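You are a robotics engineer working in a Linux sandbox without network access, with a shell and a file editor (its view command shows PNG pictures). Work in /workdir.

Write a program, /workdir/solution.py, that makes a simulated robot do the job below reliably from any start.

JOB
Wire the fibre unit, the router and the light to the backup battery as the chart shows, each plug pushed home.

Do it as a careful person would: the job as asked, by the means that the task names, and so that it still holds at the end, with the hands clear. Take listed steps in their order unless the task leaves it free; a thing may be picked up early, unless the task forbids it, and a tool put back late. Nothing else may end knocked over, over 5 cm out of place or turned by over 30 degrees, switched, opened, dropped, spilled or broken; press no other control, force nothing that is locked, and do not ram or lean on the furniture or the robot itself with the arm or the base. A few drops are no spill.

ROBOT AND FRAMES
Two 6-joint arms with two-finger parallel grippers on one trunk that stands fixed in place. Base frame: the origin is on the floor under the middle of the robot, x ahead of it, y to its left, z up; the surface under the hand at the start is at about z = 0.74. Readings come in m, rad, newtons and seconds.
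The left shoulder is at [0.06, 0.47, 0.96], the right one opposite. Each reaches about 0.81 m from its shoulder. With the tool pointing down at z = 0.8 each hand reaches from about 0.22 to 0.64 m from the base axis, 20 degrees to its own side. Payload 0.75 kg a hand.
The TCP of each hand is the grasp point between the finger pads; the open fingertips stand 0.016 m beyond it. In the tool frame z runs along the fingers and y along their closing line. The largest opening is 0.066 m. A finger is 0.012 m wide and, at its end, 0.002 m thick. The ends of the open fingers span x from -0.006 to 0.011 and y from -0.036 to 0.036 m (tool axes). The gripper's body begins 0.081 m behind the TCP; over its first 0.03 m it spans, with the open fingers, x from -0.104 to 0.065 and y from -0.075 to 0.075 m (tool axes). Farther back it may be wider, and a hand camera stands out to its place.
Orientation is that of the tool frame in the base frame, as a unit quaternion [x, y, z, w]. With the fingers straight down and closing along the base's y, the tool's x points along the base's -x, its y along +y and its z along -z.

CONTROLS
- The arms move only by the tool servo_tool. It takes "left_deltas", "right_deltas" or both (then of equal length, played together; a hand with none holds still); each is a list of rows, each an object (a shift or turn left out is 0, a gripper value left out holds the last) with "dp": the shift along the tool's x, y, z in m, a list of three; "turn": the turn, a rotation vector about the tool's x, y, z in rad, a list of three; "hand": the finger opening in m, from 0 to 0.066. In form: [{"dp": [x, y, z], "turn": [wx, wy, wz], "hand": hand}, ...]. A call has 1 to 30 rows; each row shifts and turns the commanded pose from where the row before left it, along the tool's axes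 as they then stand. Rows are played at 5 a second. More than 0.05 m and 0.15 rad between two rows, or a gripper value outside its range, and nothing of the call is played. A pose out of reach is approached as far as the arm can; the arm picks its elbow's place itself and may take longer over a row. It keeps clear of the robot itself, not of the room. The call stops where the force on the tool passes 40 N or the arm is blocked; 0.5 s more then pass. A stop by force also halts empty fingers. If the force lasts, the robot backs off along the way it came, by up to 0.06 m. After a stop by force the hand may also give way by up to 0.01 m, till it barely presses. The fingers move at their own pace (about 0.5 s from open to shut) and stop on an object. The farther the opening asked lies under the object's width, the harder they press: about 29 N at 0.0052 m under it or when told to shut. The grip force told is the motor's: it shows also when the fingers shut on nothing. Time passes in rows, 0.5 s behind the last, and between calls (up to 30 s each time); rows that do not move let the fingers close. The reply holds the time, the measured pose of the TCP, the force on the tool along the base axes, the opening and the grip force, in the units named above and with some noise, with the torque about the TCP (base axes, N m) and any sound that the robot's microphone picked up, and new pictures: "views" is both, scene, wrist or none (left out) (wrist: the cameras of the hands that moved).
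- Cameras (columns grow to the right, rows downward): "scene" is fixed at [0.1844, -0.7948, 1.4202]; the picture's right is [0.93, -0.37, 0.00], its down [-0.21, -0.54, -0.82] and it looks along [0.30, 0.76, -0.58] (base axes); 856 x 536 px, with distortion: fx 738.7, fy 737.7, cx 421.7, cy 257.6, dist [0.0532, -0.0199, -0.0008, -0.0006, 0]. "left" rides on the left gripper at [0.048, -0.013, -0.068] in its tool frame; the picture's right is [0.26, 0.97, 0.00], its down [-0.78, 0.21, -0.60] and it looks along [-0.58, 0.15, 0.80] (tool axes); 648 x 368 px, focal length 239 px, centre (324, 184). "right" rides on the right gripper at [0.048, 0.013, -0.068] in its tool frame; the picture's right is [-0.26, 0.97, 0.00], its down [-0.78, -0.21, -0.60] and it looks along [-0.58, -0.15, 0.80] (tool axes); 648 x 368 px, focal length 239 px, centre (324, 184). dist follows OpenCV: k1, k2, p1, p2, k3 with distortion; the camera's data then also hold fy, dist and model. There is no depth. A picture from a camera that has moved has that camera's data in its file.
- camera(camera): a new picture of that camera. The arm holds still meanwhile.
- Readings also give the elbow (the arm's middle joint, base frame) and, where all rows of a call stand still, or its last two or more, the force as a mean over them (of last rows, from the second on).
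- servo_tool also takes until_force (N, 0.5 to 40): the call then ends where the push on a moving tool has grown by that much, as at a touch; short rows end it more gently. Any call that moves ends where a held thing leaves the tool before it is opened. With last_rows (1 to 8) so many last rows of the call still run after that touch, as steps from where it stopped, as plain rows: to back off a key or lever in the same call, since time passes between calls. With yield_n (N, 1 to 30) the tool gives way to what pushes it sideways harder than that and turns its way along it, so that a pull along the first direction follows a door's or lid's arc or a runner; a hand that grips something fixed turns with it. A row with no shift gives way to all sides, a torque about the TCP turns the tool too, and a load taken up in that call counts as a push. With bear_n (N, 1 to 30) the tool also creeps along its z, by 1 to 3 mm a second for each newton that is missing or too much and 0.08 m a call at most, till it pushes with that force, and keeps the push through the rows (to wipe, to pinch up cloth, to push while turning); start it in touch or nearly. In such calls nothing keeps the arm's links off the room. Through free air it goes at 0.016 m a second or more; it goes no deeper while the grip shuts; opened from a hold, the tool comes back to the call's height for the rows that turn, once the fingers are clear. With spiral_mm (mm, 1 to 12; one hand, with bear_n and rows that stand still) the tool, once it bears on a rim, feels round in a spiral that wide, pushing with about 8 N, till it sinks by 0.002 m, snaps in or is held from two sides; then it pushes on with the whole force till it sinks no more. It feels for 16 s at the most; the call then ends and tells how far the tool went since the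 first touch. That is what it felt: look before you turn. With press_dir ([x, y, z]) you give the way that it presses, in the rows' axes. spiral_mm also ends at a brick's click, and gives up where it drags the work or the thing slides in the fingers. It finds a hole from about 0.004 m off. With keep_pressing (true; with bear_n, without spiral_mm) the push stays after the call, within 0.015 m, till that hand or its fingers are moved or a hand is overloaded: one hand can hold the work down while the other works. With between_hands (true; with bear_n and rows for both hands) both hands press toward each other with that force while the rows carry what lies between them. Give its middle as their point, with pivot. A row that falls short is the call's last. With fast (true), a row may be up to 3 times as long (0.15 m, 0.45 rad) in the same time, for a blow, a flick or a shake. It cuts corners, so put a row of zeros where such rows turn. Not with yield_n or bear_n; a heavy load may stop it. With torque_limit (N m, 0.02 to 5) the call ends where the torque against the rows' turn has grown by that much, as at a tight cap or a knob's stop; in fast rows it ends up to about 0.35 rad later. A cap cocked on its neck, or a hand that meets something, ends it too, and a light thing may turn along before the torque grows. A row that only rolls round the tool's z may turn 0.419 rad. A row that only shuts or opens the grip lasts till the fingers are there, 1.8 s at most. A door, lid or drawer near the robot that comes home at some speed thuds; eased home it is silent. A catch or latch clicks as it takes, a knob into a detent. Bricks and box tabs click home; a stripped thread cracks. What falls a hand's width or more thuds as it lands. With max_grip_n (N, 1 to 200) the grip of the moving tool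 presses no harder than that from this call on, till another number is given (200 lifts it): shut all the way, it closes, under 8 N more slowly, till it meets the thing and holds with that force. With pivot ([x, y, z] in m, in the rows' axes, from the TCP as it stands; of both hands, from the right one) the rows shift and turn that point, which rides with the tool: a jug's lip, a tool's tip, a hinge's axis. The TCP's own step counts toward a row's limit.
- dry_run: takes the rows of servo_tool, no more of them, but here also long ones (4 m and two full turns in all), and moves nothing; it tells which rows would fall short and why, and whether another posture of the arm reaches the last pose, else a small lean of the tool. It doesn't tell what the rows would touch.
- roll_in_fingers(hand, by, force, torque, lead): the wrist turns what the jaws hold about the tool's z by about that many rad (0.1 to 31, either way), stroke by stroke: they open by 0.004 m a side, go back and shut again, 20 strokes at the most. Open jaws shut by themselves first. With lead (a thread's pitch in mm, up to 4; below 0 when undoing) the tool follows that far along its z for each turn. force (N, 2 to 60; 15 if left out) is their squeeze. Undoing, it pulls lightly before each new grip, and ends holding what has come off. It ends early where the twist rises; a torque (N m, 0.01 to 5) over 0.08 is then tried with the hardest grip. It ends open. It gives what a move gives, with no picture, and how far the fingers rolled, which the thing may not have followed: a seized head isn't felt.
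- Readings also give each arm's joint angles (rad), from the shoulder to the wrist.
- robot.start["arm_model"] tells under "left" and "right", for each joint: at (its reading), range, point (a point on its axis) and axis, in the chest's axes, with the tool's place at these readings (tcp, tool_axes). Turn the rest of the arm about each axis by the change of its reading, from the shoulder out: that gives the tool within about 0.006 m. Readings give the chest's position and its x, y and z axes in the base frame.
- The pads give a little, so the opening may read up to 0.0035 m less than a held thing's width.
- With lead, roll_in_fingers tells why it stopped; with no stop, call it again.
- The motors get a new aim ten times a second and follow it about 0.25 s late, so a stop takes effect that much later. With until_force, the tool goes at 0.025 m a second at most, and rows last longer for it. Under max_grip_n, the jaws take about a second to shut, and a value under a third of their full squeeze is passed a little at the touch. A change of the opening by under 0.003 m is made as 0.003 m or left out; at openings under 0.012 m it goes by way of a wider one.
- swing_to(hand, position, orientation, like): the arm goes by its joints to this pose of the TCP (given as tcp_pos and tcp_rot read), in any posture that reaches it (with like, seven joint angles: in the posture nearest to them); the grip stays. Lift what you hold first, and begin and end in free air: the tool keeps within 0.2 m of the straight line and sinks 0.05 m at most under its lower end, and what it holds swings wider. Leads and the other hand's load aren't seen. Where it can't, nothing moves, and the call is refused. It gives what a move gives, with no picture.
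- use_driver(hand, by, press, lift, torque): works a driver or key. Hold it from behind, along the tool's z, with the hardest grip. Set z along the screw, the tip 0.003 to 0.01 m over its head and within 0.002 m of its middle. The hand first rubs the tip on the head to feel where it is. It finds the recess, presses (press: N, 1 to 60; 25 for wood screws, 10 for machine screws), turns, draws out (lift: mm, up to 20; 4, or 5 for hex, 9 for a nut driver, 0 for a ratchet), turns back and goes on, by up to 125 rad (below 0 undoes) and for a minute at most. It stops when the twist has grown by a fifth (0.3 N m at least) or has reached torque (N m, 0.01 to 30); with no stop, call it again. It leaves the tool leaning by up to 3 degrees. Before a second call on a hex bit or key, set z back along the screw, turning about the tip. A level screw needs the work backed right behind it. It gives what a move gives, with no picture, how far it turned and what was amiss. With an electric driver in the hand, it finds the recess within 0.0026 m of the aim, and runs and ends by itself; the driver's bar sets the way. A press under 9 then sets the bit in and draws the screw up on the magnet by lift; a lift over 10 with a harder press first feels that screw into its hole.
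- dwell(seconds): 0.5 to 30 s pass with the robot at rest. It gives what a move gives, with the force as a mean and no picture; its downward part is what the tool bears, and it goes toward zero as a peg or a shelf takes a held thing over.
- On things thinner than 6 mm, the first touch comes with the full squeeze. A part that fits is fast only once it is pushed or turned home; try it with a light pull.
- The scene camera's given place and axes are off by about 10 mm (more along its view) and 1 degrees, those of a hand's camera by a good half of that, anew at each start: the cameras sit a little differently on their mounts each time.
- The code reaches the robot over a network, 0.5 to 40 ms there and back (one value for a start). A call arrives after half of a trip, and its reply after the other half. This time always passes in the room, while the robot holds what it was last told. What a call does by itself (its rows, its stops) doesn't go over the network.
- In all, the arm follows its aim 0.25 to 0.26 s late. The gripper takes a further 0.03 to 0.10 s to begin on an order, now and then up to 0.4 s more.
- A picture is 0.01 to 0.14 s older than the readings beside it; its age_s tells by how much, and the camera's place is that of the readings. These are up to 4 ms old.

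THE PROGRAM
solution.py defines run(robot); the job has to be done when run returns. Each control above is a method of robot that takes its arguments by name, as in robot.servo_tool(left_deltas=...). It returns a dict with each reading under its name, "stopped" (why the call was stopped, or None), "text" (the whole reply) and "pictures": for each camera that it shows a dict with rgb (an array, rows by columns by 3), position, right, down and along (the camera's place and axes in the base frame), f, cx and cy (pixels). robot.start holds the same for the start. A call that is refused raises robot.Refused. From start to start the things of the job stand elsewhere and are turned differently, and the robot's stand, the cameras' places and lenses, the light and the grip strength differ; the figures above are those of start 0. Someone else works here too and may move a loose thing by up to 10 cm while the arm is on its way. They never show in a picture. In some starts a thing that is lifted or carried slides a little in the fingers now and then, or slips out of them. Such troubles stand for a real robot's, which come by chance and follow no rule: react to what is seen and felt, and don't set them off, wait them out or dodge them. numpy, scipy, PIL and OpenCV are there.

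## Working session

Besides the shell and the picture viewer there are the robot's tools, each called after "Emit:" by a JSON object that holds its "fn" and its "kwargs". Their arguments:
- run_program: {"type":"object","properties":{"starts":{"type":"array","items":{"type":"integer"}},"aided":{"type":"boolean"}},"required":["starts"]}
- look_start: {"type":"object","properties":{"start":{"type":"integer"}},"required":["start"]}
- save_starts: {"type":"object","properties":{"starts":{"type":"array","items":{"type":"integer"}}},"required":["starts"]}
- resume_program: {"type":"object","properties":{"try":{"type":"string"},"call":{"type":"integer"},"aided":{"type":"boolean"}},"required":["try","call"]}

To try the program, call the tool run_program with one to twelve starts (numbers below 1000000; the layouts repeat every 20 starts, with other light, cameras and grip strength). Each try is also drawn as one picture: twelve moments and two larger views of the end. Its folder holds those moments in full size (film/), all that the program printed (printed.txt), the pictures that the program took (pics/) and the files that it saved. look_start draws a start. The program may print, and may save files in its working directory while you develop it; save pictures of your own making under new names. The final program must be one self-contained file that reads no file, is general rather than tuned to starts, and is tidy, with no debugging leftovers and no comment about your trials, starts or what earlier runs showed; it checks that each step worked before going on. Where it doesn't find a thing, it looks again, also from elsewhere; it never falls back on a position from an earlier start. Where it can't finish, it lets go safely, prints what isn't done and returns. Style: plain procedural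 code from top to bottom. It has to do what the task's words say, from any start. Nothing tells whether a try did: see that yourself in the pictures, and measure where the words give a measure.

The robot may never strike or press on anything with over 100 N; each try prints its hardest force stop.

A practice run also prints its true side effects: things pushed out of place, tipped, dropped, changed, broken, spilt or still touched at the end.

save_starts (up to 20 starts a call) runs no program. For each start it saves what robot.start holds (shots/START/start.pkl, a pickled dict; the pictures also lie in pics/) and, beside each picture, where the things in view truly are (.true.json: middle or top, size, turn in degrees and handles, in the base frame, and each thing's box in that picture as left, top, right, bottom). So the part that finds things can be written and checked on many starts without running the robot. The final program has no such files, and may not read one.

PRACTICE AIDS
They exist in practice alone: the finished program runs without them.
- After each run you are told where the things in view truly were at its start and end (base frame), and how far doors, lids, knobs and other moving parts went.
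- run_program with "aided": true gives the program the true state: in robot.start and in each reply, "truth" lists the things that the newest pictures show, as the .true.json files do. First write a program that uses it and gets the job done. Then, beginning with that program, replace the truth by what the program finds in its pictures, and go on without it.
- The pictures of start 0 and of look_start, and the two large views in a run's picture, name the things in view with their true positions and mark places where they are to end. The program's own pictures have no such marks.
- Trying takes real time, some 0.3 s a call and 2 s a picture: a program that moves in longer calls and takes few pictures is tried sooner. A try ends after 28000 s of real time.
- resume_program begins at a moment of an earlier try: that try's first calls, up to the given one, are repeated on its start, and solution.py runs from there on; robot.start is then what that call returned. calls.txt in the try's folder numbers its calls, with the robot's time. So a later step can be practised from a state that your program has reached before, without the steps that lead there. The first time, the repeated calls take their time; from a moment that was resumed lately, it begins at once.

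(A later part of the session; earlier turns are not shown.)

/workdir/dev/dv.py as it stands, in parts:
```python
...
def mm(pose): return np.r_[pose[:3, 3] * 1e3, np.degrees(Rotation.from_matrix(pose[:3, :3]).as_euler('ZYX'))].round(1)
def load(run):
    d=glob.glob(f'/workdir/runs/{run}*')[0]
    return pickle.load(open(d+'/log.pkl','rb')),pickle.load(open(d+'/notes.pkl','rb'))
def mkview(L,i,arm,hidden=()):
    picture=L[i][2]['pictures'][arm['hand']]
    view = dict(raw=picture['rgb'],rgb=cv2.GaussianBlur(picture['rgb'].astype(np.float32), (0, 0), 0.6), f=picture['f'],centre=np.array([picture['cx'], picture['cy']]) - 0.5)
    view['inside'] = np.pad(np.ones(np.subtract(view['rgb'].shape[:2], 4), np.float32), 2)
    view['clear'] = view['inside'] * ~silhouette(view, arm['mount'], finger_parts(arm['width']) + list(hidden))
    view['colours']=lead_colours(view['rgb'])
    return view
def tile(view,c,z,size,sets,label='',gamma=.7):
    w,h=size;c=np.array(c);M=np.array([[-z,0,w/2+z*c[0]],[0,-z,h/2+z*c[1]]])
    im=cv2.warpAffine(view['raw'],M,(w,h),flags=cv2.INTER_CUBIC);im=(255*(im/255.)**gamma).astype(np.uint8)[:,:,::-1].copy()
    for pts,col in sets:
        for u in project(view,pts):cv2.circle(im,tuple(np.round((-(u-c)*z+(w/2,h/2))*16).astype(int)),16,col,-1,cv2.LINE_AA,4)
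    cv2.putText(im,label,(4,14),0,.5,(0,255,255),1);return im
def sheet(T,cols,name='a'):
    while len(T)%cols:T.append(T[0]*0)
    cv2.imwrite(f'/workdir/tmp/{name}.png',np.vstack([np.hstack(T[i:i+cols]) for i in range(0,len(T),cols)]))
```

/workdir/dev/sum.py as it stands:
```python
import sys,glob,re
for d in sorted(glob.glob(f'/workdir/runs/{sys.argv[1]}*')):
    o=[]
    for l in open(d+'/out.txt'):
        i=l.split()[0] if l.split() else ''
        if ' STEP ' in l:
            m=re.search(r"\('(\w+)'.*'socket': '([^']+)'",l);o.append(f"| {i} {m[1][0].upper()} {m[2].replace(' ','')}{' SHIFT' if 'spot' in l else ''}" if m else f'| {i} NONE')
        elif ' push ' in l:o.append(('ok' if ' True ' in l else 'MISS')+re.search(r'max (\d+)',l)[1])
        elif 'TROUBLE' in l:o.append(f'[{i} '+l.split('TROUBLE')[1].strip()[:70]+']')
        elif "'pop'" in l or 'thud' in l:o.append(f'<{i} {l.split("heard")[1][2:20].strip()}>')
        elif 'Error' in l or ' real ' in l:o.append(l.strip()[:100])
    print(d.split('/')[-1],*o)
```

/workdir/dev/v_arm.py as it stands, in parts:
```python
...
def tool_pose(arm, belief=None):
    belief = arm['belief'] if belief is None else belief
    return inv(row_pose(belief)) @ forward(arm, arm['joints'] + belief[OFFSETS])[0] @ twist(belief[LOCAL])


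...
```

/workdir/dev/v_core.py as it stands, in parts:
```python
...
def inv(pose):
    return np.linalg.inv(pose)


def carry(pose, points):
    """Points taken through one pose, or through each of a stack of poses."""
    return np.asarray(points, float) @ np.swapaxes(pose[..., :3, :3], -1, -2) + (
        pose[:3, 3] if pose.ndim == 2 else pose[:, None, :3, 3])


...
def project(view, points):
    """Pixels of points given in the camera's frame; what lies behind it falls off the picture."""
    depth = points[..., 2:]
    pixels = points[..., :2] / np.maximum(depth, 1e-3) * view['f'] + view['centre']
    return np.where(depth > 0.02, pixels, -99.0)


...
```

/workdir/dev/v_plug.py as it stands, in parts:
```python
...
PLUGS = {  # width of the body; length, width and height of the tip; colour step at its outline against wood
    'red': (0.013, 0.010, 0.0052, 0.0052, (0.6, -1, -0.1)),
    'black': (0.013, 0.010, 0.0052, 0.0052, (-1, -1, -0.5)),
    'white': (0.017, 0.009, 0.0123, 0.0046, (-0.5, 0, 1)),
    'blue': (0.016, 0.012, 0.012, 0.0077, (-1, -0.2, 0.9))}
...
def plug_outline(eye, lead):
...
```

```bash
cd /workdir; python3 dev/sum.py 011; echo; sed -n 1,200p runs/011_start3/out.txt | cut -c1-260
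```

```text
011_start0 | 43 L fibredata ok27 | 94 L fibre9V ok35 | 146 R light5V ok35 | 200 R battery12V ok28 | 250 R battery5V [262 carry_to a pose is out of reach] | 282 L router12V ok28 | 333 L routerdata [346 carry_to stopped in row 12 (left hand): the force on the tool changed ] | 366 R battery5V [378 carry_to a pose is out of reach] | 398 L routerdata [411 carry_to stopped in row 2 (left hand): the force on the tool changed b] <417 'pop'}> [428 see_home the black plug is not home in router 12 V] | 454 L router12V MISS36 [498 see_home the black plug is not home in router 12 V] | 515 L router12V [520 pick_up the black plug is no longer where it was seen] | 537 L routerdata SHIFT | 563 R battery5V SHIFT | 595 R battery5V | 621 R battery9V MISS36 | 679 L router12V SHIFT | 705 L router12V SHIFT [712 pick_up the black plug is no longer where it was seen] | 729 L routerdata SHIFT | 755 L router12V [762 pick_up the black plug is no longer where it was seen] | 779 L routerdata SHIFT | 805 L router12V [810 pick_up the black plug is no longer where it was seen] | 827 L routerdata SHIFT | 853 L routerdata SHIFT | 885 L routerdata | 911 L routerdata ok26 | 962 L router12V SHIFT | 988 R battery5V SHIFT [999 close_on the fingers did not close on the white plug] | 1017 L router12V SHIFT | 1043 R battery5V SHIFT [1051 pick_up the white plug is no longer where it was seen] | 1069 L router12V SHIFT | 1095 R battery5V SHIFT [1101 pick_up the white plug is no longer where it was seen] | 1119 L router12V SHIFT | 1145 R battery5V SHIFT [1153 pick_up the white plug is no longer where it was seen] | 1171 L router12V SHIFT | 1197 L router12V SHIFT | 1229 R router12V | 1255 R router12V ok27 | 1307 R battery5V SHIFT | 1333 R battery5V SHIFT [1337 pick_up the white plug is no longer where it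 was seen] | 1355 R battery5V SHIFT | 1381 R battery5V SHIFT [1392 close_on the fingers did not close on the white plug] | 1410 R battery5V SHIFT | 1436 R battery5V SHIFT [1447 close_on the fingers did not close on the white plug] | 1465 R battery5V SHIFT | 1491 R battery5V SHIFT [1495 pick_up the white plug is no longer where it was seen] | 1513 R battery5V SHIFT | 1539 R battery5V SHIFT [1550 close_on the fingers did not close on the white plug] | 1568 R battery5V SHIFT | 1594 R battery5V SHIFT [1602 pick_up the white plug is no longer where it was seen] 1606 real 2919 cpu 317
011_start1 | 43 L fibre9V ok24 | 92 L fibredata ok32 TypeError: slice indices must be integers or None or have an __index__ method 142 real 258 cpu 24
011_start2 | 43 L fibredata ok29 | 93 L fibre9V ok30 | 143 L routerdata ok36 | 196 R light5V ok21 | 245 L router12V SHIFT | 277 R router12V ok31 | 328 R battery12V MISS27 MISS32 ok20 | 404 R battery5V ok27 | 454 R battery9V ok26 518 real 937 cpu 76
011_start3 | 43 R battery9V MISS29 MISS33 ok24 | 117 R light5V MISS28 [159 see_home the white plug is not home in light 5 V] | 176 L battery12V [179 pick_up the black plug lies too near the devices] | 196 R battery5V ok26 | 245 L router12V MISS33 [288 see_home the black plug is not home in router 12 V] TypeError: slice indices must be integers or None or have an __index__ method 305 real 555 cpu 46
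011_start7 | 43 L fibredata ok27 TypeError: slice indices must be integers or None or have an __index__ method 93 real 171 cpu 17
011_start8 | 43 L fibre9V ok28 | 93 R light5V MISS30 [133 see_home the white plug is not home in light 5 V] | 150 L fibredata ok24 TypeError: slice indices must be integers or None or have an __index__ method 201 real 387 cpu 32

6 mount left True
14 bearings [ 0.508   0.019   0.7399 -0.0006] [ 0.4  0.2 -0.2 -3.5  0.2  1. ]
20 mount right True
28 bearings [ 0.5079  0.0087  0.7406 -0.0054] [ 0.3  0.4 -0.5 -1.9  0.3 -0.7]
43 SURVEY t 78.9 black -38 282 82 m0.80 | black -73 -35 -96 m0.79 | blue -149 251 73 m0.94 | blue -245 -33 -114 m0.91 | red -198 -200 -87 m0.92 | red -238 338 94 m0.87 | white -181 -30 100 m0.88 | white -126 -345 -79 m0.82
43  cables {'red': ['blue']}
43 STEP ('right', {'plug': '-198.3 -200.2 6.8 -86.9 0.0 0.0', 'socket': 'battery 9 V', 'tilt': 0.47, 'roll': 0.0, 'seat_roll': 0.0, 'cost': 0.0}) cpu 9
46  plug -198.0 -198.9 7.2 -87.1 0.2 -0.2 s0.94 l0.94
48  plug -197.9 -198.4 7.1 -87.1 0.4 -0.4 s0.91 l0.97
50  plug -197.8 -198.3 7.1 -87.0 0.6 -0.0 s0.94 l0.97
53  closed 0.012 off 0.9 -0.0 -0.2 -0.0 -0.1 0.1 [-3.6 -2.7  5.9]
55  held tip -0.0 0.4 -0.3 0.0 1.4 0.0 s0.93 l0.94
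58  held tip -0.9 0.1 2.1 -0.5 -1.3 0.1 s0.90 l0.77
60  held tip -0.5 0.2 0.6 -0.0 0.2 0.0 s0.96 l0.75
69  push red False 0:-11.5 4:-11.4 8:-11.3 12:-11.2 16:-11.2 0:-11.7 max 29 yz [(1.1, -0.6), (1.2, -1.1), (0.8, -1.3)]
70  held tip 0.1 -0.0 -2.1 -0.1 2.5 0.1 s0.83 l0.74
73  held tip -0.7 -0.3 0.8 -0.4 -0.5 0.1 s0.88 l0.75
82  push red False 0:-11.6 4:-11.5 8:-11.7 12:-11.7 16:-11.5 0:-12.0 max 33 yz [(0.5, -1.3), (0.8, -1.6), (0.4, -1.3)]
83  held tip 1.3 -0.2 -1.8 -0.2 1.2 0.0 s0.76 l0.74
86  held tip -0.7 0.2 1.5 0.1 -0.9 0.0 s0.89 l0.76
96    > servo_tool {'heard': 'snap'}
98  push red True 0:-11.0 4:-8.5 4:-7.3 4:-7.2 8:-6.2 8:-5.4 12:-2.4* 8:-2.1 0:-2.4 max 24 yz [(0.1, 0.7), (-0.0, 0.7), (0.2, 1.2)]
102  plug -0.4 -92.3 36.1 -0.1 0.2 -1.1 s0.93 l0.94
117 SURVEY t 175.8 black -37 282 83 m0.80 | black -74 -36 -97 m0.76 | blue -149 253 76 m0.94 | blue -225 -40 -114 m0.77 | red -234 325 91 m0.89 | white -182 -30 100 m0.87 | white -126 -345 -80 m0.80
117  cables {'red': ['blue']}
117 STEP ('right', {'plug': '-125.7 -345.3 4.8 -79.8 0.0 0.0', 'socket': 'light 5 V', 'tilt': 0.47, 'roll': 0.0, 'seat_roll': 0.0, 'cost': 0.06}) cpu 18
120  plug -125.6 -342.6 5.5 -79.5 1.2 0.0 s0.98 l0.86
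122  plug -125.8 -342.0 5.9 -79.5 0.6 -0.1 s0.89 l0.85
124  plug -125.7 -341.8 5.9 -79.6 1.4 -0.1 s0.73 l0.82
127  closed 0.016 off 0.4 -1.2 -0.6 0.1 -0.0 -0.3 [0.9 2.3 5.9]
129  held tip 4.9 -0.0 -9.1 -0.4 26.4 -0.1 s0.76 l0.70
132  held tip 0.8 0.1 0.7 -0.1 -1.3 0.2 s0.79 l0.93
134  held tip 0.1 -0.0 0.0 -0.1 -0.1 0.2 s0.76 l0.74
152  push white False 0:-8.4 0:-6.5 0:-4.7 0:-2.8 0:-1.4 0:0.6 0:1.6 4:1.8 8:2.0 12:2.6 16:3.5 20:4.7 20:6.2 20:8.1 0:8.0 max 28 yz [(-0.6, 0.1), (5.7, 0.1), (5.8, -8.1)]
153  held tip -10.3 -0.2 13.2 -0.7 -30.3 0.2 s0.67 l0.89
157  plug -21.2 -262.7 35.7 0.7 1.3 2.4 s0.25 l0.41
159  plug 6.0 -261.6 36.6 -0.1 -0.7 0.2 s0.20 l0.04
159 TROUBLE see_home the white plug is not home in light 5 V
176 SURVEY t 256.7 black -73 -33 -96 m0.83 | black -36 282 81 m0.80 | blue -149 253 76 m0.94 | blue -224 -40 -114 m0.67 | red -234 325 91 m0.90 | white -189 -52 101 m0.87 | white -9 -273 -11 m0.78
176  cables {'red': ['blue']}
176 STEP ('left', {'plug': '-72.7 -33.1 6.9 -96.5 0.0 0.0', 'socket': 'battery 12 V', 'tilt': 0.47, 'roll': 0.15, 'seat_roll': -0.2, 'cost': 0.85}) cpu 26
179  plug -73.0 -36.5 5.8 -95.4 2.1 0.5 s0.93 l0.88
179 TROUBLE pick_up the black plug lies too near the devices
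196 SURVEY t 298.1 black -74 -35 -97 m0.76 | black -37 282 83 m0.76 | blue -149 252 76 m0.94 | blue -224 -40 -115 m0.72 | red -234 325 91 m0.89 | white -191 -45 102 m0.87 | white -9 -273 -11 m0.79
196  cables {'red': ['blue']}
196 STEP ('right', {'plug': '-190.9 -45.3 6.5 102.3 0.0 0.0', 'socket': 'battery 5 V', 'tilt': 0.37, 'roll': 0.0, 'seat_roll': 0.0, 'cost': 0.08}) cpu 31
199  plug -189.2 -48.6 6.8 101.1 1.7 0.2 s1.00 l0.92
201  plug -189.2 -49.3 7.4 100.8 2.5 -0.8 s1.00 l0.92
203  plug -189.3 -49.1 7.6 101.1 1.2 -0.1 s0.94 l0.88
206  closed 0.016 off 1.2 0.0 1.1 -0.4 -0.3 0.2 [-6.4 -7.4  3.3]
208  held tip 2.4 0.2 -1.6 0.2 2.0 0.1 s0.93 l0.51
208  row not recognised
211  held tip 0.1 0.0 0.1 0.2 -0.5 -0.0 s0.81 l0.77
213  held tip 0.1 0.0 0.3 0.3 -1.3 -0.0 s0.86 l0.84
224    > servo_tool {'heard': 'snap'}
226  push white True 0:-7.9 0:-7.5 4:-5.3 4:-5.0 8:-3.5 8:-3.6 12:-0.4 12:1.4* 8:1.4 0:1.2 max 26 yz [(-0.1, -0.5), (-0.2, -0.8), (-0.2, -0.7)]
230  plug 0.3 -148.4 36.1 0.2 -0.3 1.3 s1.00 l0.92
245 SURVEY t 373.9 black -36 282 81 m0.82 | black -73 -31 -97 m0.76 | blue -149 253 76 m0.94 | blue -225 -40 -115 m0.75 | red -234 326 91 m0.89 | white -3 -302 -15 m0.70
245  cables {'red': ['blue']}
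245 STEP ('left', {'plug': '-36.5 282.1 5.4 81.4 0.0 0.0', 'socket': 'router 12 V', 'tilt': 0.37, 'roll': -0.15, 'seat_roll': 0.0, 'cost': 0.53}) cpu 39
248  plug -38.0 283.1 5.1 83.4 0.6 -0.0 s0.96 l0.87
250  plug -38.3 283.0 5.7 83.6 -0.6 0.3 s0.98 l0.91
252  plug -38.6 283.4 5.3 83.6 -0.7 0.6 s0.95 l0.92
255  closed 0.012 off -1.6 0.2 2.2 -0.4 0.1 -8.8 [-1.5 -2.4  9.8]
257  held tip -0.7 0.0 1.5 -0.1 0.4 0.0 s0.91 l0.96
260  held tip -0.8 0.0 -10.1 -0.1 16.9 -0.1 s0.57 l0.61
262  held tip 0.1 -0.2 -4.2 0.1 1.1 -0.1 s0.52 l0.51
281  push black False 0:-8.4 0:-5.9 0:-5.8 4:-5.7 8:-5.6 12:-5.5 16:-5.3 20:-4.4 22:-3.0 22:-1.4 22:-0.3 22:1.6 22:4.1 22:7.1 22:9.0 0:8.0 max 33 yz [(-1.0, 0.0), (-1.8, -4.7), (-1.8, -13.3)]
282  held tip 1.5 -0.0 4.9 -0.2 -0.4 0.1 s0.64 l0.18
286  plug -2.9 68.2 35.8 1.7 0.6 0.0 s0.27 l0.03
288  plug -2.6 67.8 35.9 -3.7 0.3 1.5 s0.56 l0.17
288 TROUBLE see_home the black plug is not home in router 12 V
305 SURVEY t 461.7 black -79 -122 -51 m0.80 | blue -149 253 76 m0.94 | blue -224 -40 -115 m0.67 | red -234 325 91 m0.89 | white -9 -302 -17 m0.69
305 Traceback (most recent call last):
  File "solution.py", line 1287, in run
    _run(wrap(robot))
    ~~~~^^^^^^^^^^^^^
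  File "solution.py", line 1253, in run
    wire(arms)
    ~~~~^^^^^^
  File "solution.py", line 1303, in g
    out = f(*a, **k)
  File "solution.py", line 1236, in wire
    step = choose_step(arms, setbacks)
  File "solution.py", line 1008, in choose_step
    step = next_step(arms, [plug for plug in plugs if plug['merit'] > 0.6], views, setbacks)
  File "solution.py", line 1303, in g
    out = f(*a, **k)
  File "solution.py", line 911, in next_step
    loose.update(zip(empty[len(empty) > len(found) > 0 and heading(found[0]) < 0:], found))
                     ~~~~~^^^^^^^^^^^^^^^^^^^^^^^^^^^^^^^^^^^^^^^^^^^^^^^^^^^^^^^^
TypeError: slice indices must be integers or None or have an __index__ method

305 real 555 cpu 46
```

```bash
cd /workdir/dev; cat held.py; cat > held2.py <<'EOF'
# python3 held2.py RUN first last  -> held fits with outline (green = fit, red = prior)
exec(open("dv.py").read())
run=sys.argv[1]; a,b=int(sys.argv[2]),int(sys.argv[3])
L,N=load(run);T=[]
for n in N:
    if n['kind']=='held' and a<=n['index']<=b:
        arm=n['arm'];v=mkview(L,n['index'],arm)
        P=arm['mount']@n['pose'];Q=arm['mount']@n['held']
        c=project(v,carry(P,[(-.012,0,0)]))[0]
        sets=[(carry(p,plug_outline(inv(p)[:3,3],n['lead'])[:,:3]),col) for p,col in((Q,(0,0,255)),(P,(0,255,0)))]
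        tr=[t for t in L[n['index']][2].get('truth',[]) if 'plug' in t['name'] and n['lead'] in t['name']]
        T.append(tile(v,c,2.2,(400,400),sets,f"{n['index']} {mm(n['pose'])[[0,2,4]]}"))
        print(n['index'],mm(n['pose']),mm(tool_pose(arm)@n['pose']),[{k:v for k,v in t.items() if k!='box'} for t in tr])
sheet(T,4)
EOF
python3 held2.py 011_start3 125 155; cp ../tmp/a.png ../tmp/b.png; python3 held2.py 011_start3 255 285; python3 -c "
import cv2,numpy as np
a=cv2.imread('/workdir/tmp/a.png');b=cv2.imread('/workdir/tmp/b.png');cv2.imwrite('/workdir/tmp/a.png',np.vstack([b,a]))"
```

```text
from dv import *
L,N=load(sys.argv[1]);T=[]
for n in N:
    if n['kind']!='held':continue
    a=n['arm'];v=mkview(L,n['index'],a);P=a['mount']@n['held'];C=camera_pose(a)
    T.append(tile(v,project(v,carry(P,[[-.005,0,0]]))[0],3.2,(520,400),[(carry(P,plug_outline(inv(P)[:3,3],n['lead'])[:,:3]),(0,255,0)),(carry(C,row_outline(inv(C)[:3,3])[:,:3]),(255,0,255)),(carry(a['mount'],finger_outline(inv(a['mount'])[:3,3],a['width'])[:,:3]),(0,255,255))],str(n['index'])))
sheet(T,3)
129 [ -14.     0.    26.9 -179.4  -53.4  179.6] [-125.7 -347.4   53.4  -81.    26.4   -1. ] [{'name': 'white plug', 'centre': [0.325, -0.036, 0.746], 'size': [0.017, 0.013, 0.047], 'yaw': 9.0, 'tilt': 90, 'foot_top_z': [0.74, 0.753]}, {'name': 'white plug', 'centre': [0.375, -0.316, 0.799], 'size': [0.017, 0.013, 0.047], 'yaw': -170.0, 'tilt': 90, 'foot_top_z': [0.792, 0.805]}]
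132 [ -14.8    0.1   27.3 -179.2  -52.1  179.6] [ -44.8 -262.4   38.6   -0.1   -1.1    0.2] [{'name': 'white plug', 'centre': [0.321, -0.033, 0.746], 'size': [0.017, 0.013, 0.047], 'yaw': 0.0, 'tilt': 90, 'foot_top_z': [0.74, 0.753]}, {'name': 'white plug', 'centre': [0.438, -0.252, 0.774], 'size': [0.017, 0.013, 0.047], 'yaw': -90.0, 'tilt': 116, 'foot_top_z': [0.758, 0.79]}]
134 [ -14.9    0.1   27.3 -179.1  -51.9  179.8] [ -24.4 -261.6   36.5   -0.2   -0.4    0.1] [{'name': 'white plug', 'centre': [0.319, -0.04, 0.746], 'size': [0.017, 0.013, 0.047], 'yaw': 4.0, 'tilt': 90, 'foot_top_z': [0.74, 0.753]}, {'name': 'white plug', 'centre': [0.457, -0.25, 0.772], 'size': [0.017, 0.013, 0.047], 'yaw': -90.0, 'tilt': 115, 'foot_top_z': [0.756, 0.788]}]
153 [ -15.8   -0.    15.3 -178.6  -21.6  179.5] [  -0.5 -256.3   36.7    4.2  -27.4   -1.7] [{'name': 'white plug', 'centre': [0.319, -0.053, 0.746], 'size': [0.017, 0.013, 0.047], 'yaw': 15.0, 'tilt': 90, 'foot_top_z': [0.74, 0.753]}, {'name': 'white plug', 'centre': [0.487, -0.246, 0.765], 'size': [0.017, 0.013, 0.047], 'yaw': -86.0, 'tilt': 132, 'foot_top_z': [0.744, 0.786]}]
257 [ -12.1    0.    19.6 -179.9  -21.6  180. ] [-42.6 285.1  53.2  83.8   0.2  -7.4] [{'name': 'black plug', 'centre': [0.461, 0.283, 0.794], 'size': [0.013, 0.013, 0.048], 'yaw': -6.0, 'tilt': 90, 'foot_top_z': [0.786, 0.801]}, {'name': 'black plug', 'centre': [0.434, -0.002, 0.746], 'size': [0.013, 0.013, 0.048], 'yaw': 175.0, 'tilt': 90, 'foot_top_z': [0.74, 0.753]}]
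260 [  -9.1    0.    26.1 -179.8  -38.5  179.8] [-44.8  68.3  32.8   0.1  17.   -0.1] [{'name': 'black plug', 'centre': [0.445, 0.081, 0.78], 'size': [0.013, 0.013, 0.048], 'yaw': -89.0, 'tilt': 90, 'foot_top_z': [0.773, 0.786]}, {'name': 'black plug', 'centre': [0.436, -0.068, 0.749], 'size': [0.013, 0.013, 0.048], 'yaw': -123.0, 'tilt': 90, 'foot_top_z': [0.74, 0.758]}]
262 [  -6.7   -0.1   29.3 -180.   -39.7  179.8] [-25.8  70.4  30.5  -0.    0.8   0.4] [{'name': 'black plug', 'centre': [0.462, 0.084, 0.778], 'size': [0.013, 0.013, 0.048], 'yaw': -90.0, 'tilt': 108, 'foot_top_z': [0.764, 0.791]}, {'name': 'black plug', 'centre': [0.435, -0.07, 0.746], 'size': [0.013, 0.013, 0.048], 'yaw': -115.0, 'tilt': 90, 'foot_top_z': [0.74, 0.753]}]
282 [ -13.3    0.1   23.2 -179.6  -38.2  179.7] [ 9.7 66.6 27.9  1.   1.   0.2] [{'name': 'black plug', 'centre': [0.491, 0.079, 0.767], 'size': [0.013, 0.013, 0.048], 'yaw': -89.0, 'tilt': 148, 'foot_top_z': [0.743, 0.79]}, {'name': 'black plug', 'centre': [0.417, -0.099, 0.746], 'size': [0.013, 0.013, 0.048], 'yaw': -141.0, 'tilt': 90, 'foot_top_z': [0.74, 0.753]}]
```

View /workdir/tmp/a.png

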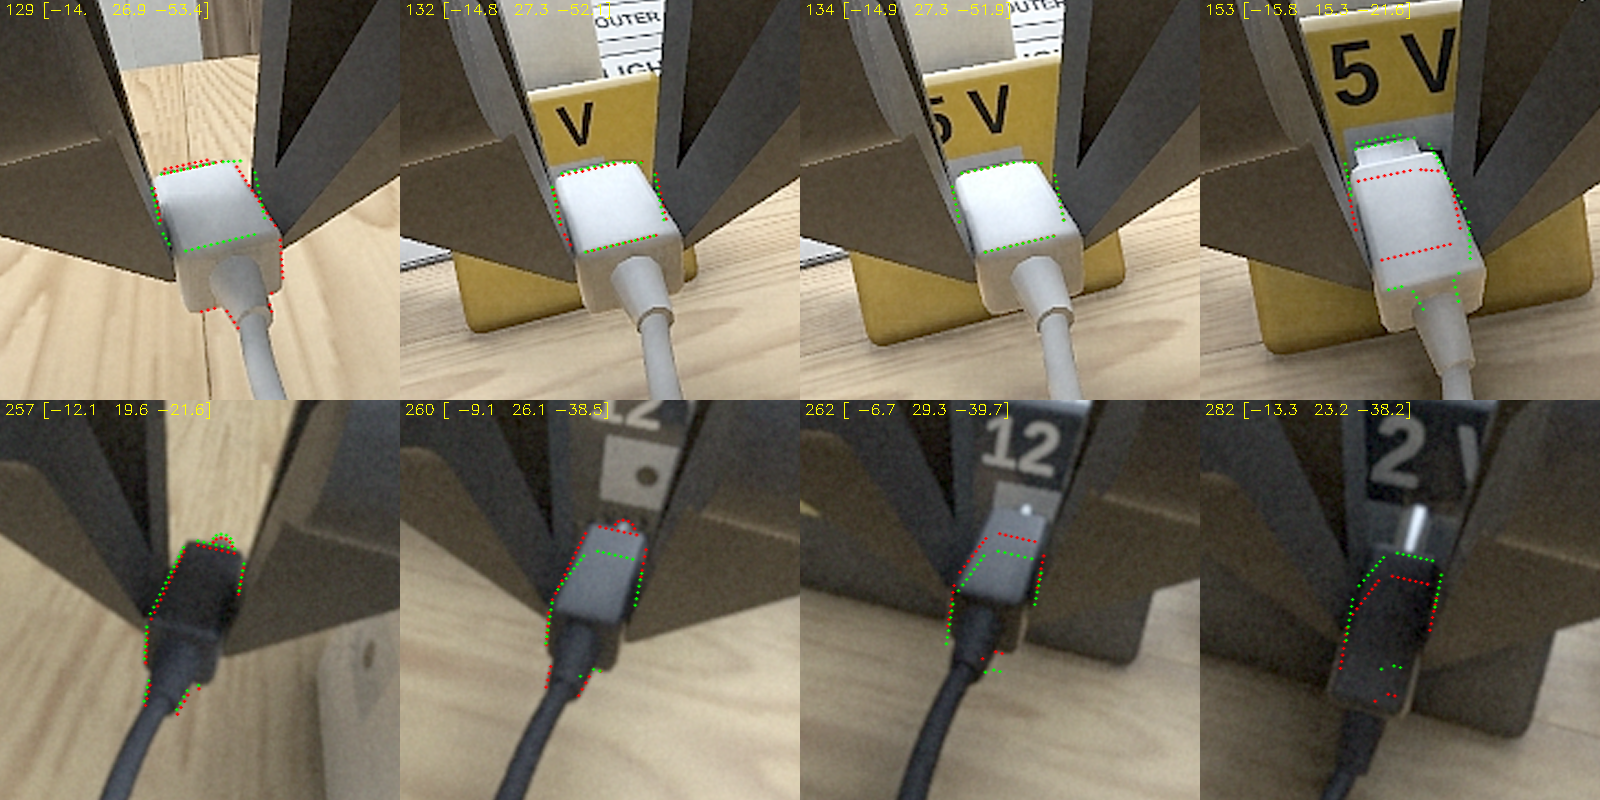

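```bash
cd /workdir/dev; cat > held3.py <<'EOF'
# truth of the held plug vs. grasp-derived and fitted pose
exec(open("dv.py").read())
def rowtrue(arm):
    b=arm['belief'];return np.array([0.5046 if b[0]<.53 else .5546, -0.038 if b[1]<-.013 else .012, .74])
for run in sys.argv[1:]:
    L,N=load(run);print(run);first=None;last=-9
    for n in N:
        if n['kind']=='plug':first=None
        if n['kind']=='push':print('      push',n['out']);continue
        if n['kind']!='held':continue
        arm=n['arm']
        if first is None:first=n['held'];print('  --',n['lead'],arm['hand'])
        tr=[t for t in L[n['index']][2].get('truth',[]) if 'plug' in t['name'] and n['lead'] in t['name']]
        if not tr:continue
        T=tool_pose(arm);cx=(PLUGS[n['lead']][1]-.038)/2
        t=min(tr,key=lambda t:np.linalg.norm(np.array(t['centre'])-rowtrue(arm)-T[:3,3]))
        c=np.array(t['centre'])-rowtrue(arm);P0=T@first;P=T@n['pose']
        ext=(t['foot_top_z'][1]-t['foot_top_z'][0])*1e3
        e=lambda P:(carry(inv(P),c)-(cx,0,0))*1e3
        print(f"  {n['index']:4d} z{P0[2,3]*1e3:3.0f} grasp: err {e(P0).round(1)} pitch {mm(P0)[4]:5.1f} | fit: err {e(P).round(1)} pitch {mm(P)[4]:5.1f} | ext {ext:.0f} tilt {t['tilt']} roll {mm(P0)[5]}")
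EOF
python3 held3.py 011_start2 011_start8 011_start1 011_start7
```

```text
011_start2
  -- blue left
    55 z 51 grasp: err [ 1.  -0.6  0.4] pitch  -0.9 | fit: err [ 0.9 -0.5 -0.8] pitch  -0.8 | ext 15 tilt 91 roll -7.1
    58 z 38 grasp: err [1.5 0.2 0.4] pitch  -0.0 | fit: err [ 1.4  0.1 -0.9] pitch  -0.2 | ext 13 tilt 90 roll -0.1
    60 z 35 grasp: err [0.3 0.8 2. ] pitch   0.3 | fit: err [0.4 0.8 0.6] pitch   0.2 | ext 13 tilt 89 roll -0.4
      push True
  -- red left
   105 z 56 grasp: err [ 0.9 -1.3 -0.3] pitch  -0.2 | fit: err [ 0.7 -1.1 -0.5] pitch   1.0 | ext 13 tilt 90 roll 0.0
   108 z 38 grasp: err [ 1.4  0.8 -0.3] pitch  -1.2 | fit: err [ 1.4  1.  -0.8] pitch   0.2 | ext 14 tilt 91 roll 0.1
   110 z 36 grasp: err [ 1.   1.  -0.1] pitch  -1.3 | fit: err [ 1.2  1.2 -0.8] pitch   0.5 | ext 14 tilt 91 roll -0.3
      push True
  -- blue left
   155 z 46 grasp: err [0.3 0.1 0.7] pitch   1.2 | fit: err [-0.4  0.1  0.1] pitch   1.1 | ext 14 tilt 89 roll -0.2
   158 z 39 grasp: err [1.  1.  1.9] pitch   0.2 | fit: err [0.2 0.9 1.5] pitch  -0.5 | ext 13 tilt 90 roll -0.2
   160 z 37 grasp: err [1.2 0.6 0.4] pitch   0.5 | fit: err [0.1 0.4 0.1] pitch  -0.8 | ext 13 tilt 89 roll -0.2
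      push True
  -- white right
   208 z 55 grasp: err [ 1.4 -0.8 -1.3] pitch   0.4 | fit: err [ 0.8 -1.3 -1.2] pitch   3.7 | ext 14 tilt 89 roll -0.2
   211 z 41 grasp: err [ 1.  -0.1  0.1] pitch  -3.8 | fit: err [-0.5 -0.1  1. ] pitch  -3.6 | ext 16 tilt 93 roll -0.4
   213 z 38 grasp: err [ 0.1 -0.2 -0.7] pitch  -0.1 | fit: err [-1.6 -0.1  0.6] pitch  -0.3 | ext 14 tilt 90 roll -0.3
      push True
  -- black left
   257 z 48 grasp: err [-0.5 -0.   3.8] pitch  -0.9 | fit: err [-0.   0.   0.8] pitch  -0.8 | ext 18 tilt 92 roll -16.5
  -- black right
   289 z 41 grasp: err [ 1.1 -0.4  1.5] pitch   1.6 | fit: err [ 0.9 -0.5  0.8] pitch   1.7 | ext 14 tilt 89 roll 1.9
   292 z 40 grasp: err [ 0.8 -0.5  1.5] pitch  -0.4 | fit: err [ 0.4 -0.6  0.4] pitch  -3.3 | ext 15 tilt 90 roll 11.4
   294 z 34 grasp: err [0.5 0.9 0.9] pitch   3.1 | fit: err [-0.2  0.9  0.5] pitch   2.2 | ext 18 tilt 87 roll 11.6
      push True
  -- black right
   340 z 50 grasp: err [ 0.  -0.6  0.7] pitch  -0.6 | fit: err [-0.2 -0.8  0.6] pitch  -0.4 | ext 13 tilt 91 roll -0.8
   343 z 38 grasp: err [-0.3 -0.3  0. ] pitch  -0.2 | fit: err [ 0.7 -0.8 -2.9] pitch  -3.9 | ext 13 tilt 90 roll -0.6
   345 z 31 grasp: err [ 0.3 -0.1  0.3] pitch   3.7 | fit: err [ 1.7 -0.8 -3. ] pitch  -0.2 | ext 16 tilt 86 roll -0.1
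      push False
   355 z 29 grasp: err [ 0.8 -0.3  0.2] pitch   4.2 | fit: err [ 1.8 -0.9 -1.9] pitch   1.0 | ext 17 tilt 86 roll -0.0
   358 z 33 grasp: err [ 0.7 -0.4 -0.4] pitch   3.1 | fit: err [ 1.3 -1.  -1.6] pitch   1.7 | ext 15 tilt 87 roll 0.0
      push False
   368 z 32 grasp: err [ 0.5 -0.3 -0.8] pitch   3.3 | fit: err [ 0.6 -0.7 -1.1] pitch   4.3 | ext 16 tilt 87 roll 0.2
   371 z 36 grasp: err [0.  0.2 0.3] pitch  -0.8 | fit: err [ 0.5 -0.3 -0.4] pitch   0.6 | ext 14 tilt 91 roll -0.1
      push True
  -- white right
   416 z 54 grasp: err [1.7 0.4 1.7] pitch   0.9 | fit: err [0.5 0.4 2. ] pitch   2.5 | ext 14 tilt 89 roll 0.6
   419 z 39 grasp: err [0.6 0.2 0.3] pitch  -1.3 | fit: err [-1.1  0.3  1.1] pitch  -1.2 | ext 14 tilt 91 roll -0.1
   421 z 37 grasp: err [ 1.   0.2 -0.7] pitch   0.4 | fit: err [-0.6  0.4  0.2] pitch   0.4 | ext 13 tilt 89 roll 0.5
      push True
  -- red right
   466 z 47 grasp: err [0.8 0.2 1.4] pitch  -0.1 | fit: err [-0.8 -0.   1.3] pitch  -0.7 | ext 13 tilt 91 roll -1.4
   469 z 41 grasp: err [0.8 0.5 0.1] pitch   0.5 | fit: err [ 0.1  0.3 -1.2] pitch  -0.2 | ext 13 tilt 90 roll 0.3
   471 z 34 grasp: err [ 1.3 -0.2  0.3] pitch   1.1 | fit: err [ 1.  -0.5 -1.1] pitch   1.2 | ext 14 tilt 89 roll -0.0
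      push True
011_start8
  -- red left
    55 z 56 grasp: err [ 0.6 -0.6  0.7] pitch  -0.4 | fit: err [ 0.7 -0.5  0.1] pitch   0.4 | ext 14 tilt 90 roll 0.1
    58 z 39 grasp: err [0.1 1.2 1. ] pitch  -0.7 | fit: err [ 0.6  1.2 -0.1] pitch   0.6 | ext 14 tilt 91 roll -0.2
    60 z 37 grasp: err [0.4 0.5 0.2] pitch  -1.2 | fit: err [ 1.5  0.6 -1.3] pitch   0.9 | ext 14 tilt 91 roll -0.3
      push True
  -- white right
   105 z 59 grasp: err [ 0.5 -0.2  1.4] pitch  -0.5 | fit: err [-8.9 -0.5 -3.2] pitch  24.8 | ext 13 tilt 90 roll -0.6
   108 z 39 grasp: err [ 1.5 -0.9  0.6] pitch -24.8 | fit: err [-7.9 -1.1 -3.6] pitch   0.4 | ext 31 tilt 114 roll -0.5
   110 z 37 grasp: err [-0.9 -0.5  1.6] pitch -25.2 | fit: err [-10.5  -0.8  -3.7] pitch  -0.1 | ext 31 tilt 114 roll -0.6
      push False
   127 z 27 grasp: err [-2.8 -0.9  1.7] pitch -23.4 | fit: err [-10.   -1.1  -2. ] pitch -15.4 | ext 38 tilt 125 roll 3.2
  -- blue left
   162 z 56 grasp: err [-0.  -0.4  0.3] pitch  -0.3 | fit: err [ 0.4 -0.5  0.2] pitch  -0.1 | ext 14 tilt 90 roll 1.3
   165 z 41 grasp: err [-0.2  0.7  0.1] pitch  -0.5 | fit: err [ 0.2  0.4 -0.1] pitch  -0.8 | ext 14 tilt 91 roll 0.1
   167 z 37 grasp: err [-0.1 -0.   0.4] pitch   0.2 | fit: err [ 0.3 -0.3  0.2] pitch  -0.3 | ext 13 tilt 90 roll 0.0
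      push True
011_start1
  -- red left
    55 z 55 grasp: err [ 0.8 -0.7  0.6] pitch   0.2 | fit: err [ 1.1 -0.5  0.3] pitch   0.7 | ext 14 tilt 90 roll 1.0
    58 z 40 grasp: err [ 0.   1.  -0.3] pitch  -0.7 | fit: err [ 1.1  1.2 -1.2] pitch   1.1 | ext 13 tilt 91 roll 0.4
    60 z 36 grasp: err [-0.2  1.1  0.4] pitch  -2.0 | fit: err [ 1.7  1.5 -1. ] pitch   0.8 | ext 14 tilt 92 roll -0.0
      push True
  -- blue left
   104 z 58 grasp: err [ 1.  -0.1 -0. ] pitch   0.0 | fit: err [ 0.9 -0.1  0.3] pitch   0.1 | ext 13 tilt 90 roll 0.4
   107 z 39 grasp: err [ 0.2  0.4 -0.2] pitch   0.2 | fit: err [ 0.1  0.3 -0.1] pitch   0.3 | ext 14 tilt 90 roll 0.2
   109 z 36 grasp: err [0.5 0.5 0.3] pitch  -0.2 | fit: err [0.4 0.5 0.5] pitch  -0.1 | ext 13 tilt 90 roll -0.1
      push True
011_start7
  -- blue left
    55 z 55 grasp: err [1.5 0.2 0.4] pitch  -0.3 | fit: err [1.2 0.3 0.5] pitch  -0.6 | ext 14 tilt 90 roll 0.5
    58 z 40 grasp: err [ 2.   0.6 -0.4] pitch   0.5 | fit: err [ 1.8  0.6 -0.4] pitch   0.2 | ext 14 tilt 89 roll -0.2
    60 z 35 grasp: err [ 0.7  0.4 -0.3] pitch   0.4 | fit: err [ 0.4  0.4 -0.2] pitch  -0.1 | ext 14 tilt 89 roll -0.1
      push True
```

```bash
cd /workdir/dev; python3 held3.py 011_start0 011_start3 | cut -c1-130
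```

```text
011_start0
  -- blue left
    55 z 57 grasp: err [ 0.9 -0.3  1.5] pitch  -0.1 | fit: err [ 0.9 -0.5  1.2] pitch  -0.2 | ext 13 tilt 90 roll 0.3
    58 z 39 grasp: err [-0.5  0.4  0.9] pitch   0.3 | fit: err [-0.5  0.2  0.6] pitch   0.1 | ext 14 tilt 90 roll -0.1
    60 z 35 grasp: err [0.6 0.2 0.6] pitch   0.4 | fit: err [0.5 0.  0.4] pitch  -0.2 | ext 14 tilt 89 roll 0.5
      push True
  -- red left
   106 z 58 grasp: err [ 0.8 -0.1  0.3] pitch  -0.1 | fit: err [ 0.6 -0.1 -0. ] pitch   0.3 | ext 13 tilt 90 roll 0.5
   109 z 40 grasp: err [-0.6  1.   0.3] pitch  -0.3 | fit: err [ 1.1  1.4 -1. ] pitch  -1.6 | ext 17 tilt 95 roll -0.2
   111 z 33 grasp: err [0.  0.  0.2] pitch   1.6 | fit: err [ 2.3  0.6 -1.4] pitch   0.9 | ext 16 tilt 93 roll -0.2
      push True
  -- white right
   158 z 53 grasp: err [ 1.6  0.1 -0.5] pitch   0.1 | fit: err [-0.3  0.   1. ] pitch   2.1 | ext 14 tilt 91 roll 8.1
   161 z 42 grasp: err [ 0.8 -0.6 -1.6] pitch  -2.5 | fit: err [-2.9 -0.6 -0.8] pitch  -1.5 | ext 17 tilt 93 roll 0.6
   163 z 38 grasp: err [ 1.2 -0.7 -0.4] pitch  -1.0 | fit: err [-2.  -0.6  0.2] pitch   1.6 | ext 15 tilt 91 roll 0.6
      push True
  -- black right
   212 z 54 grasp: err [-1.7  0.2  1.5] pitch  -1.0 | fit: err [-1.8  0.2  1.7] pitch  -1.0 | ext 14 tilt 91 roll -0.7
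   215 z 37 grasp: err [-2.   0.   0.3] pitch   0.3 | fit: err [-1.9  0.   0.3] pitch  -0.8 | ext 14 tilt 89 roll -0.7
   217 z 35 grasp: err [-1.8  0.2  0.8] pitch   1.4 | fit: err [-1.7  0.2  0.8] pitch   0.4 | ext 15 tilt 88 roll -0.1
      push True
  -- white right
   262 z 51 grasp: err [ 2.8 -0.   0.3] pitch   1.1 | fit: err [-7.2 -0.2 -3.7] pitch  26.6 | ext 14 tilt 89 roll -0.8
  -- black left
   294 z 49 grasp: err [-1.7  0.5  1.9] pitch  -0.6 | fit: err [-1.2  0.4  1.5] pitch  -0.2 | ext 13 tilt 90 roll 1.2
   297 z 39 grasp: err [-1.9  1.2  0.7] pitch  -0.6 | fit: err [-1.3  1.2  0.2] pitch  -0.4 | ext 13 tilt 90 roll 0.3
   299 z 35 grasp: err [-1.3  0.6  1. ] pitch  -0.4 | fit: err [-1.1  0.7  0.6] pitch  -0.2 | ext 14 tilt 90 roll 0.3
      push True
  -- blue left
   345 z 49 grasp: err [1.1 0.6 1. ] pitch   0.9 | fit: err [-0.1  0.5  0.1] pitch   1.1 | ext 14 tilt 89 roll -0.1
  -- white right
   378 z 48 grasp: err [ 1.2 -0.4  0.6] pitch   1.2 | fit: err [-6.  -0.7 -4.1] pitch  27.0 | ext 14 tilt 89 roll 0.6
  -- blue left
   410 z 50 grasp: err [ 5.3 -0.4  1.4] pitch   0.5 | fit: err [-0.3 -0.2  1.8] pitch   1.3 | ext 15 tilt 88 roll 0.5
  -- black left
   466 z 45 grasp: err [-4.5  0.8  2.1] pitch   0.9 | fit: err [-2.6  0.6  3.1] pitch  18.0 | ext 20 tilt 82 roll 2.1
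   469 z 46 grasp: err [-4.1  0.6  1.4] pitch -17.0 | fit: err [-2.2  0.6  9. ] pitch   2.7 | ext 21 tilt 100 roll -0.1
   471 z 49 grasp: err [-4.3  0.5  1.9] pitch -19.4 | fit: err [-1.7  0.6 10. ] pitch  -2.4 | ext 23 tilt 102 roll -0.1
      push False
   492 z 36 grasp: err [-8.6 -0.2  1.3] pitch -26.6 | fit: err [-5.9 -0.7  4.7] pitch  -6.3 | ext 48 tilt 150 roll -0.9
  -- white right
   575 z 47 grasp: err [ 1.7 -0.2 -0. ] pitch   1.7 | fit: err [ 0.4 -0.2 -0. ] pitch   4.4 | ext 13 tilt 91 roll -0.9
  -- red right
   633 z 56 grasp: err [ 0.1 -0.7  0.8] pitch  -0.5 | fit: err [ 0.8 -0.1  0.7] pitch   1.1 | ext 14 tilt 91 roll -0.6
   636 z 38 grasp: err [-1.  -0.4 -0.2] pitch  -1.4 | fit: err [-0.3  0.5 -1.1] pitch  -1.1 | ext 14 tilt 91 roll -0.5
   638 z 33 grasp: err [-0.7 -1.3 -0.3] pitch   0.0 | fit: err [ 0.2 -0.4 -1.3] pitch  -0.1 | ext 13 tilt 90 roll -0.2
      push False
   660 z 33 grasp: err [-9.1 -0.2  3.9] pitch  -2.8 | fit: err [-2.6  0.7  2.5] pitch  -3.3 | ext 15 tilt 89 roll 5.4
  -- blue left
   865 z 47 grasp: err [0.1 0.8 1.6] pitch   1.3 | fit: err [0.2 0.7 1.4] pitch   1.3 | ext 14 tilt 89 roll -0.1
  -- blue left
   923 z 55 grasp: err [-1.1 -0.9  1.7] pitch   0.7 | fit: err [-1.  -0.9  1.2] pitch   1.1 | ext 14 tilt 89 roll 0.1
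   926 z 39 grasp: err [ 0.6 -1.1  1.6] pitch  -0.3 | fit: err [ 0.8 -1.3  1. ] pitch  -0.0 | ext 14 tilt 90 roll 0.2
   928 z 34 grasp: err [ 0.2 -0.2  1.6] pitch   0.4 | fit: err [ 0.5 -0.3  0.9] pitch   0.5 | ext 13 tilt 89 roll -0.2
      push True
  -- black left
  1209 z 62 grasp: err [ 0.4 -1.   3. ] pitch   0.1 | fit: err [ 0.8 -1.   1.6] pitch   1.0 | ext 15 tilt 90 roll 8.3
  -- black right
  1267 z 48 grasp: err [-0.4  0.7  2.3] pitch   0.9 | fit: err [-0.6  0.6  1.5] pitch   1.7 | ext 14 tilt 89 roll 0.6
  1270 z 39 grasp: err [-0.1  0.8  1.9] pitch  -0.4 | fit: err [-0.2  0.7  1.1] pitch   0.9 | ext 17 tilt 90 roll 23.2
  1272 z 36 grasp: err [-0.6  1.2  1.1] pitch  -1.4 | fit: err [-0.4  0.9 -0.1] pitch  -0.3 | ext 18 tilt 91 roll 23.2
      push True
011_start3
  -- red right
    55 z 61 grasp: err [ 1.8 -0.4 -0.2] pitch   0.2 | fit: err [ 1.9 -0.7 -0.5] pitch   1.6 | ext 13 tilt 90 roll 0.2
    58 z 41 grasp: err [ 1.  -0.8 -0.6] pitch  -1.2 | fit: err [ 1.9 -1.4 -2.5] pitch  -1.1 | ext 14 tilt 91 roll 0.2
    60 z 32 grasp: err [ 0.7  0.8 -0.3] pitch   0.2 | fit: err [ 2.2  0.  -2.8] pitch   0.4 | ext 14 tilt 90 roll -0.1
      push False
    70 z 32 grasp: err [ 0.8  0.3 -0.6] pitch   0.8 | fit: err [ 2.2 -0.5 -2. ] pitch   3.6 | ext 14 tilt 89 roll 0.1
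    73 z 35 grasp: err [ 0.4 -0.4 -0.7] pitch  -3.0 | fit: err [ 2.4 -1.  -2.7] pitch  -0.7 | ext 15 tilt 93 roll -0.2
      push False
    83 z 33 grasp: err [ 1.3  0.1 -0.2] pitch  -1.3 | fit: err [ 2.1 -0.4 -0.9] pitch   2.2 | ext 14 tilt 92 roll -0.2
    86 z 36 grasp: err [ 0.5 -0.2 -0.3] pitch  -3.6 | fit: err [ 1.9 -0.8 -2.1] pitch  -1.1 | ext 16 tilt 94 roll -0.4
      push True
  -- white right
   129 z 58 grasp: err [ 0.7 -0.6  1. ] pitch  -0.1 | fit: err [-5.7 -0.7 -3.7] pitch  26.4 | ext 13 tilt 90 roll -0.8
   132 z 40 grasp: err [-0.2 -1.3  0.9] pitch -26.3 | fit: err [-7.4 -1.7 -4.1] pitch  -1.1 | ext 32 tilt 116 roll -0.1
   134 z 38 grasp: err [-1.4 -0.1  1.2] pitch -25.4 | fit: err [-8.7 -0.5 -4.3] pitch  -0.4 | ext 32 tilt 115 roll -0.4
      push False
   153 z 30 grasp: err [-3.5  0.1  2.2] pitch -22.1 | fit: err [-6.2 -0.4 -2.5] pitch -27.4 | ext 42 tilt 132 roll -2.3
  -- white right
   208 z 49 grasp: err [ 1.9  1.  -1.5] pitch   0.9 | fit: err [-0.5  0.9 -0.8] pitch   2.9 | ext 14 tilt 89 roll 0.5
   211 z 41 grasp: err [ 2.2 -0.  -0.5] pitch  -2.0 | fit: err [-0.4 -0.1  0.3] pitch  -0.5 | ext 14 tilt 92 roll -0.1
   213 z 37 grasp: err [ 1.8  0.2 -0.9] pitch  -1.4 | fit: err [-0.8  0.2  0.2] pitch  -1.2 | ext 14 tilt 91 roll -0.0
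      push True
  -- black left
   257 z 52 grasp: err [-0.9 -0.6  2.3] pitch  -0.2 | fit: err [-0.1 -0.6  0.6] pitch   0.2 | ext 15 tilt 90 roll -7.4
   260 z 38 grasp: err [-1.9  0.8  1.7] pitch  -0.3 | fit: err [-2.2  0.7  2.5] pitch  17.0 | ext 13 tilt 90 roll -0.0
   262 z 40 grasp: err [-2.   1.5  2.7] pitch -17.7 | fit: err [-2.9  1.6  7.2] pitch   0.8 | ext 27 tilt 108 roll 0.6
      push False
   282 z 29 grasp: err [-6.9  1.   4.1] pitch -15.9 | fit: err [-9.2  0.8 -1.4] pitch   1.0 | ext 47 tilt 148 roll 0.2
```

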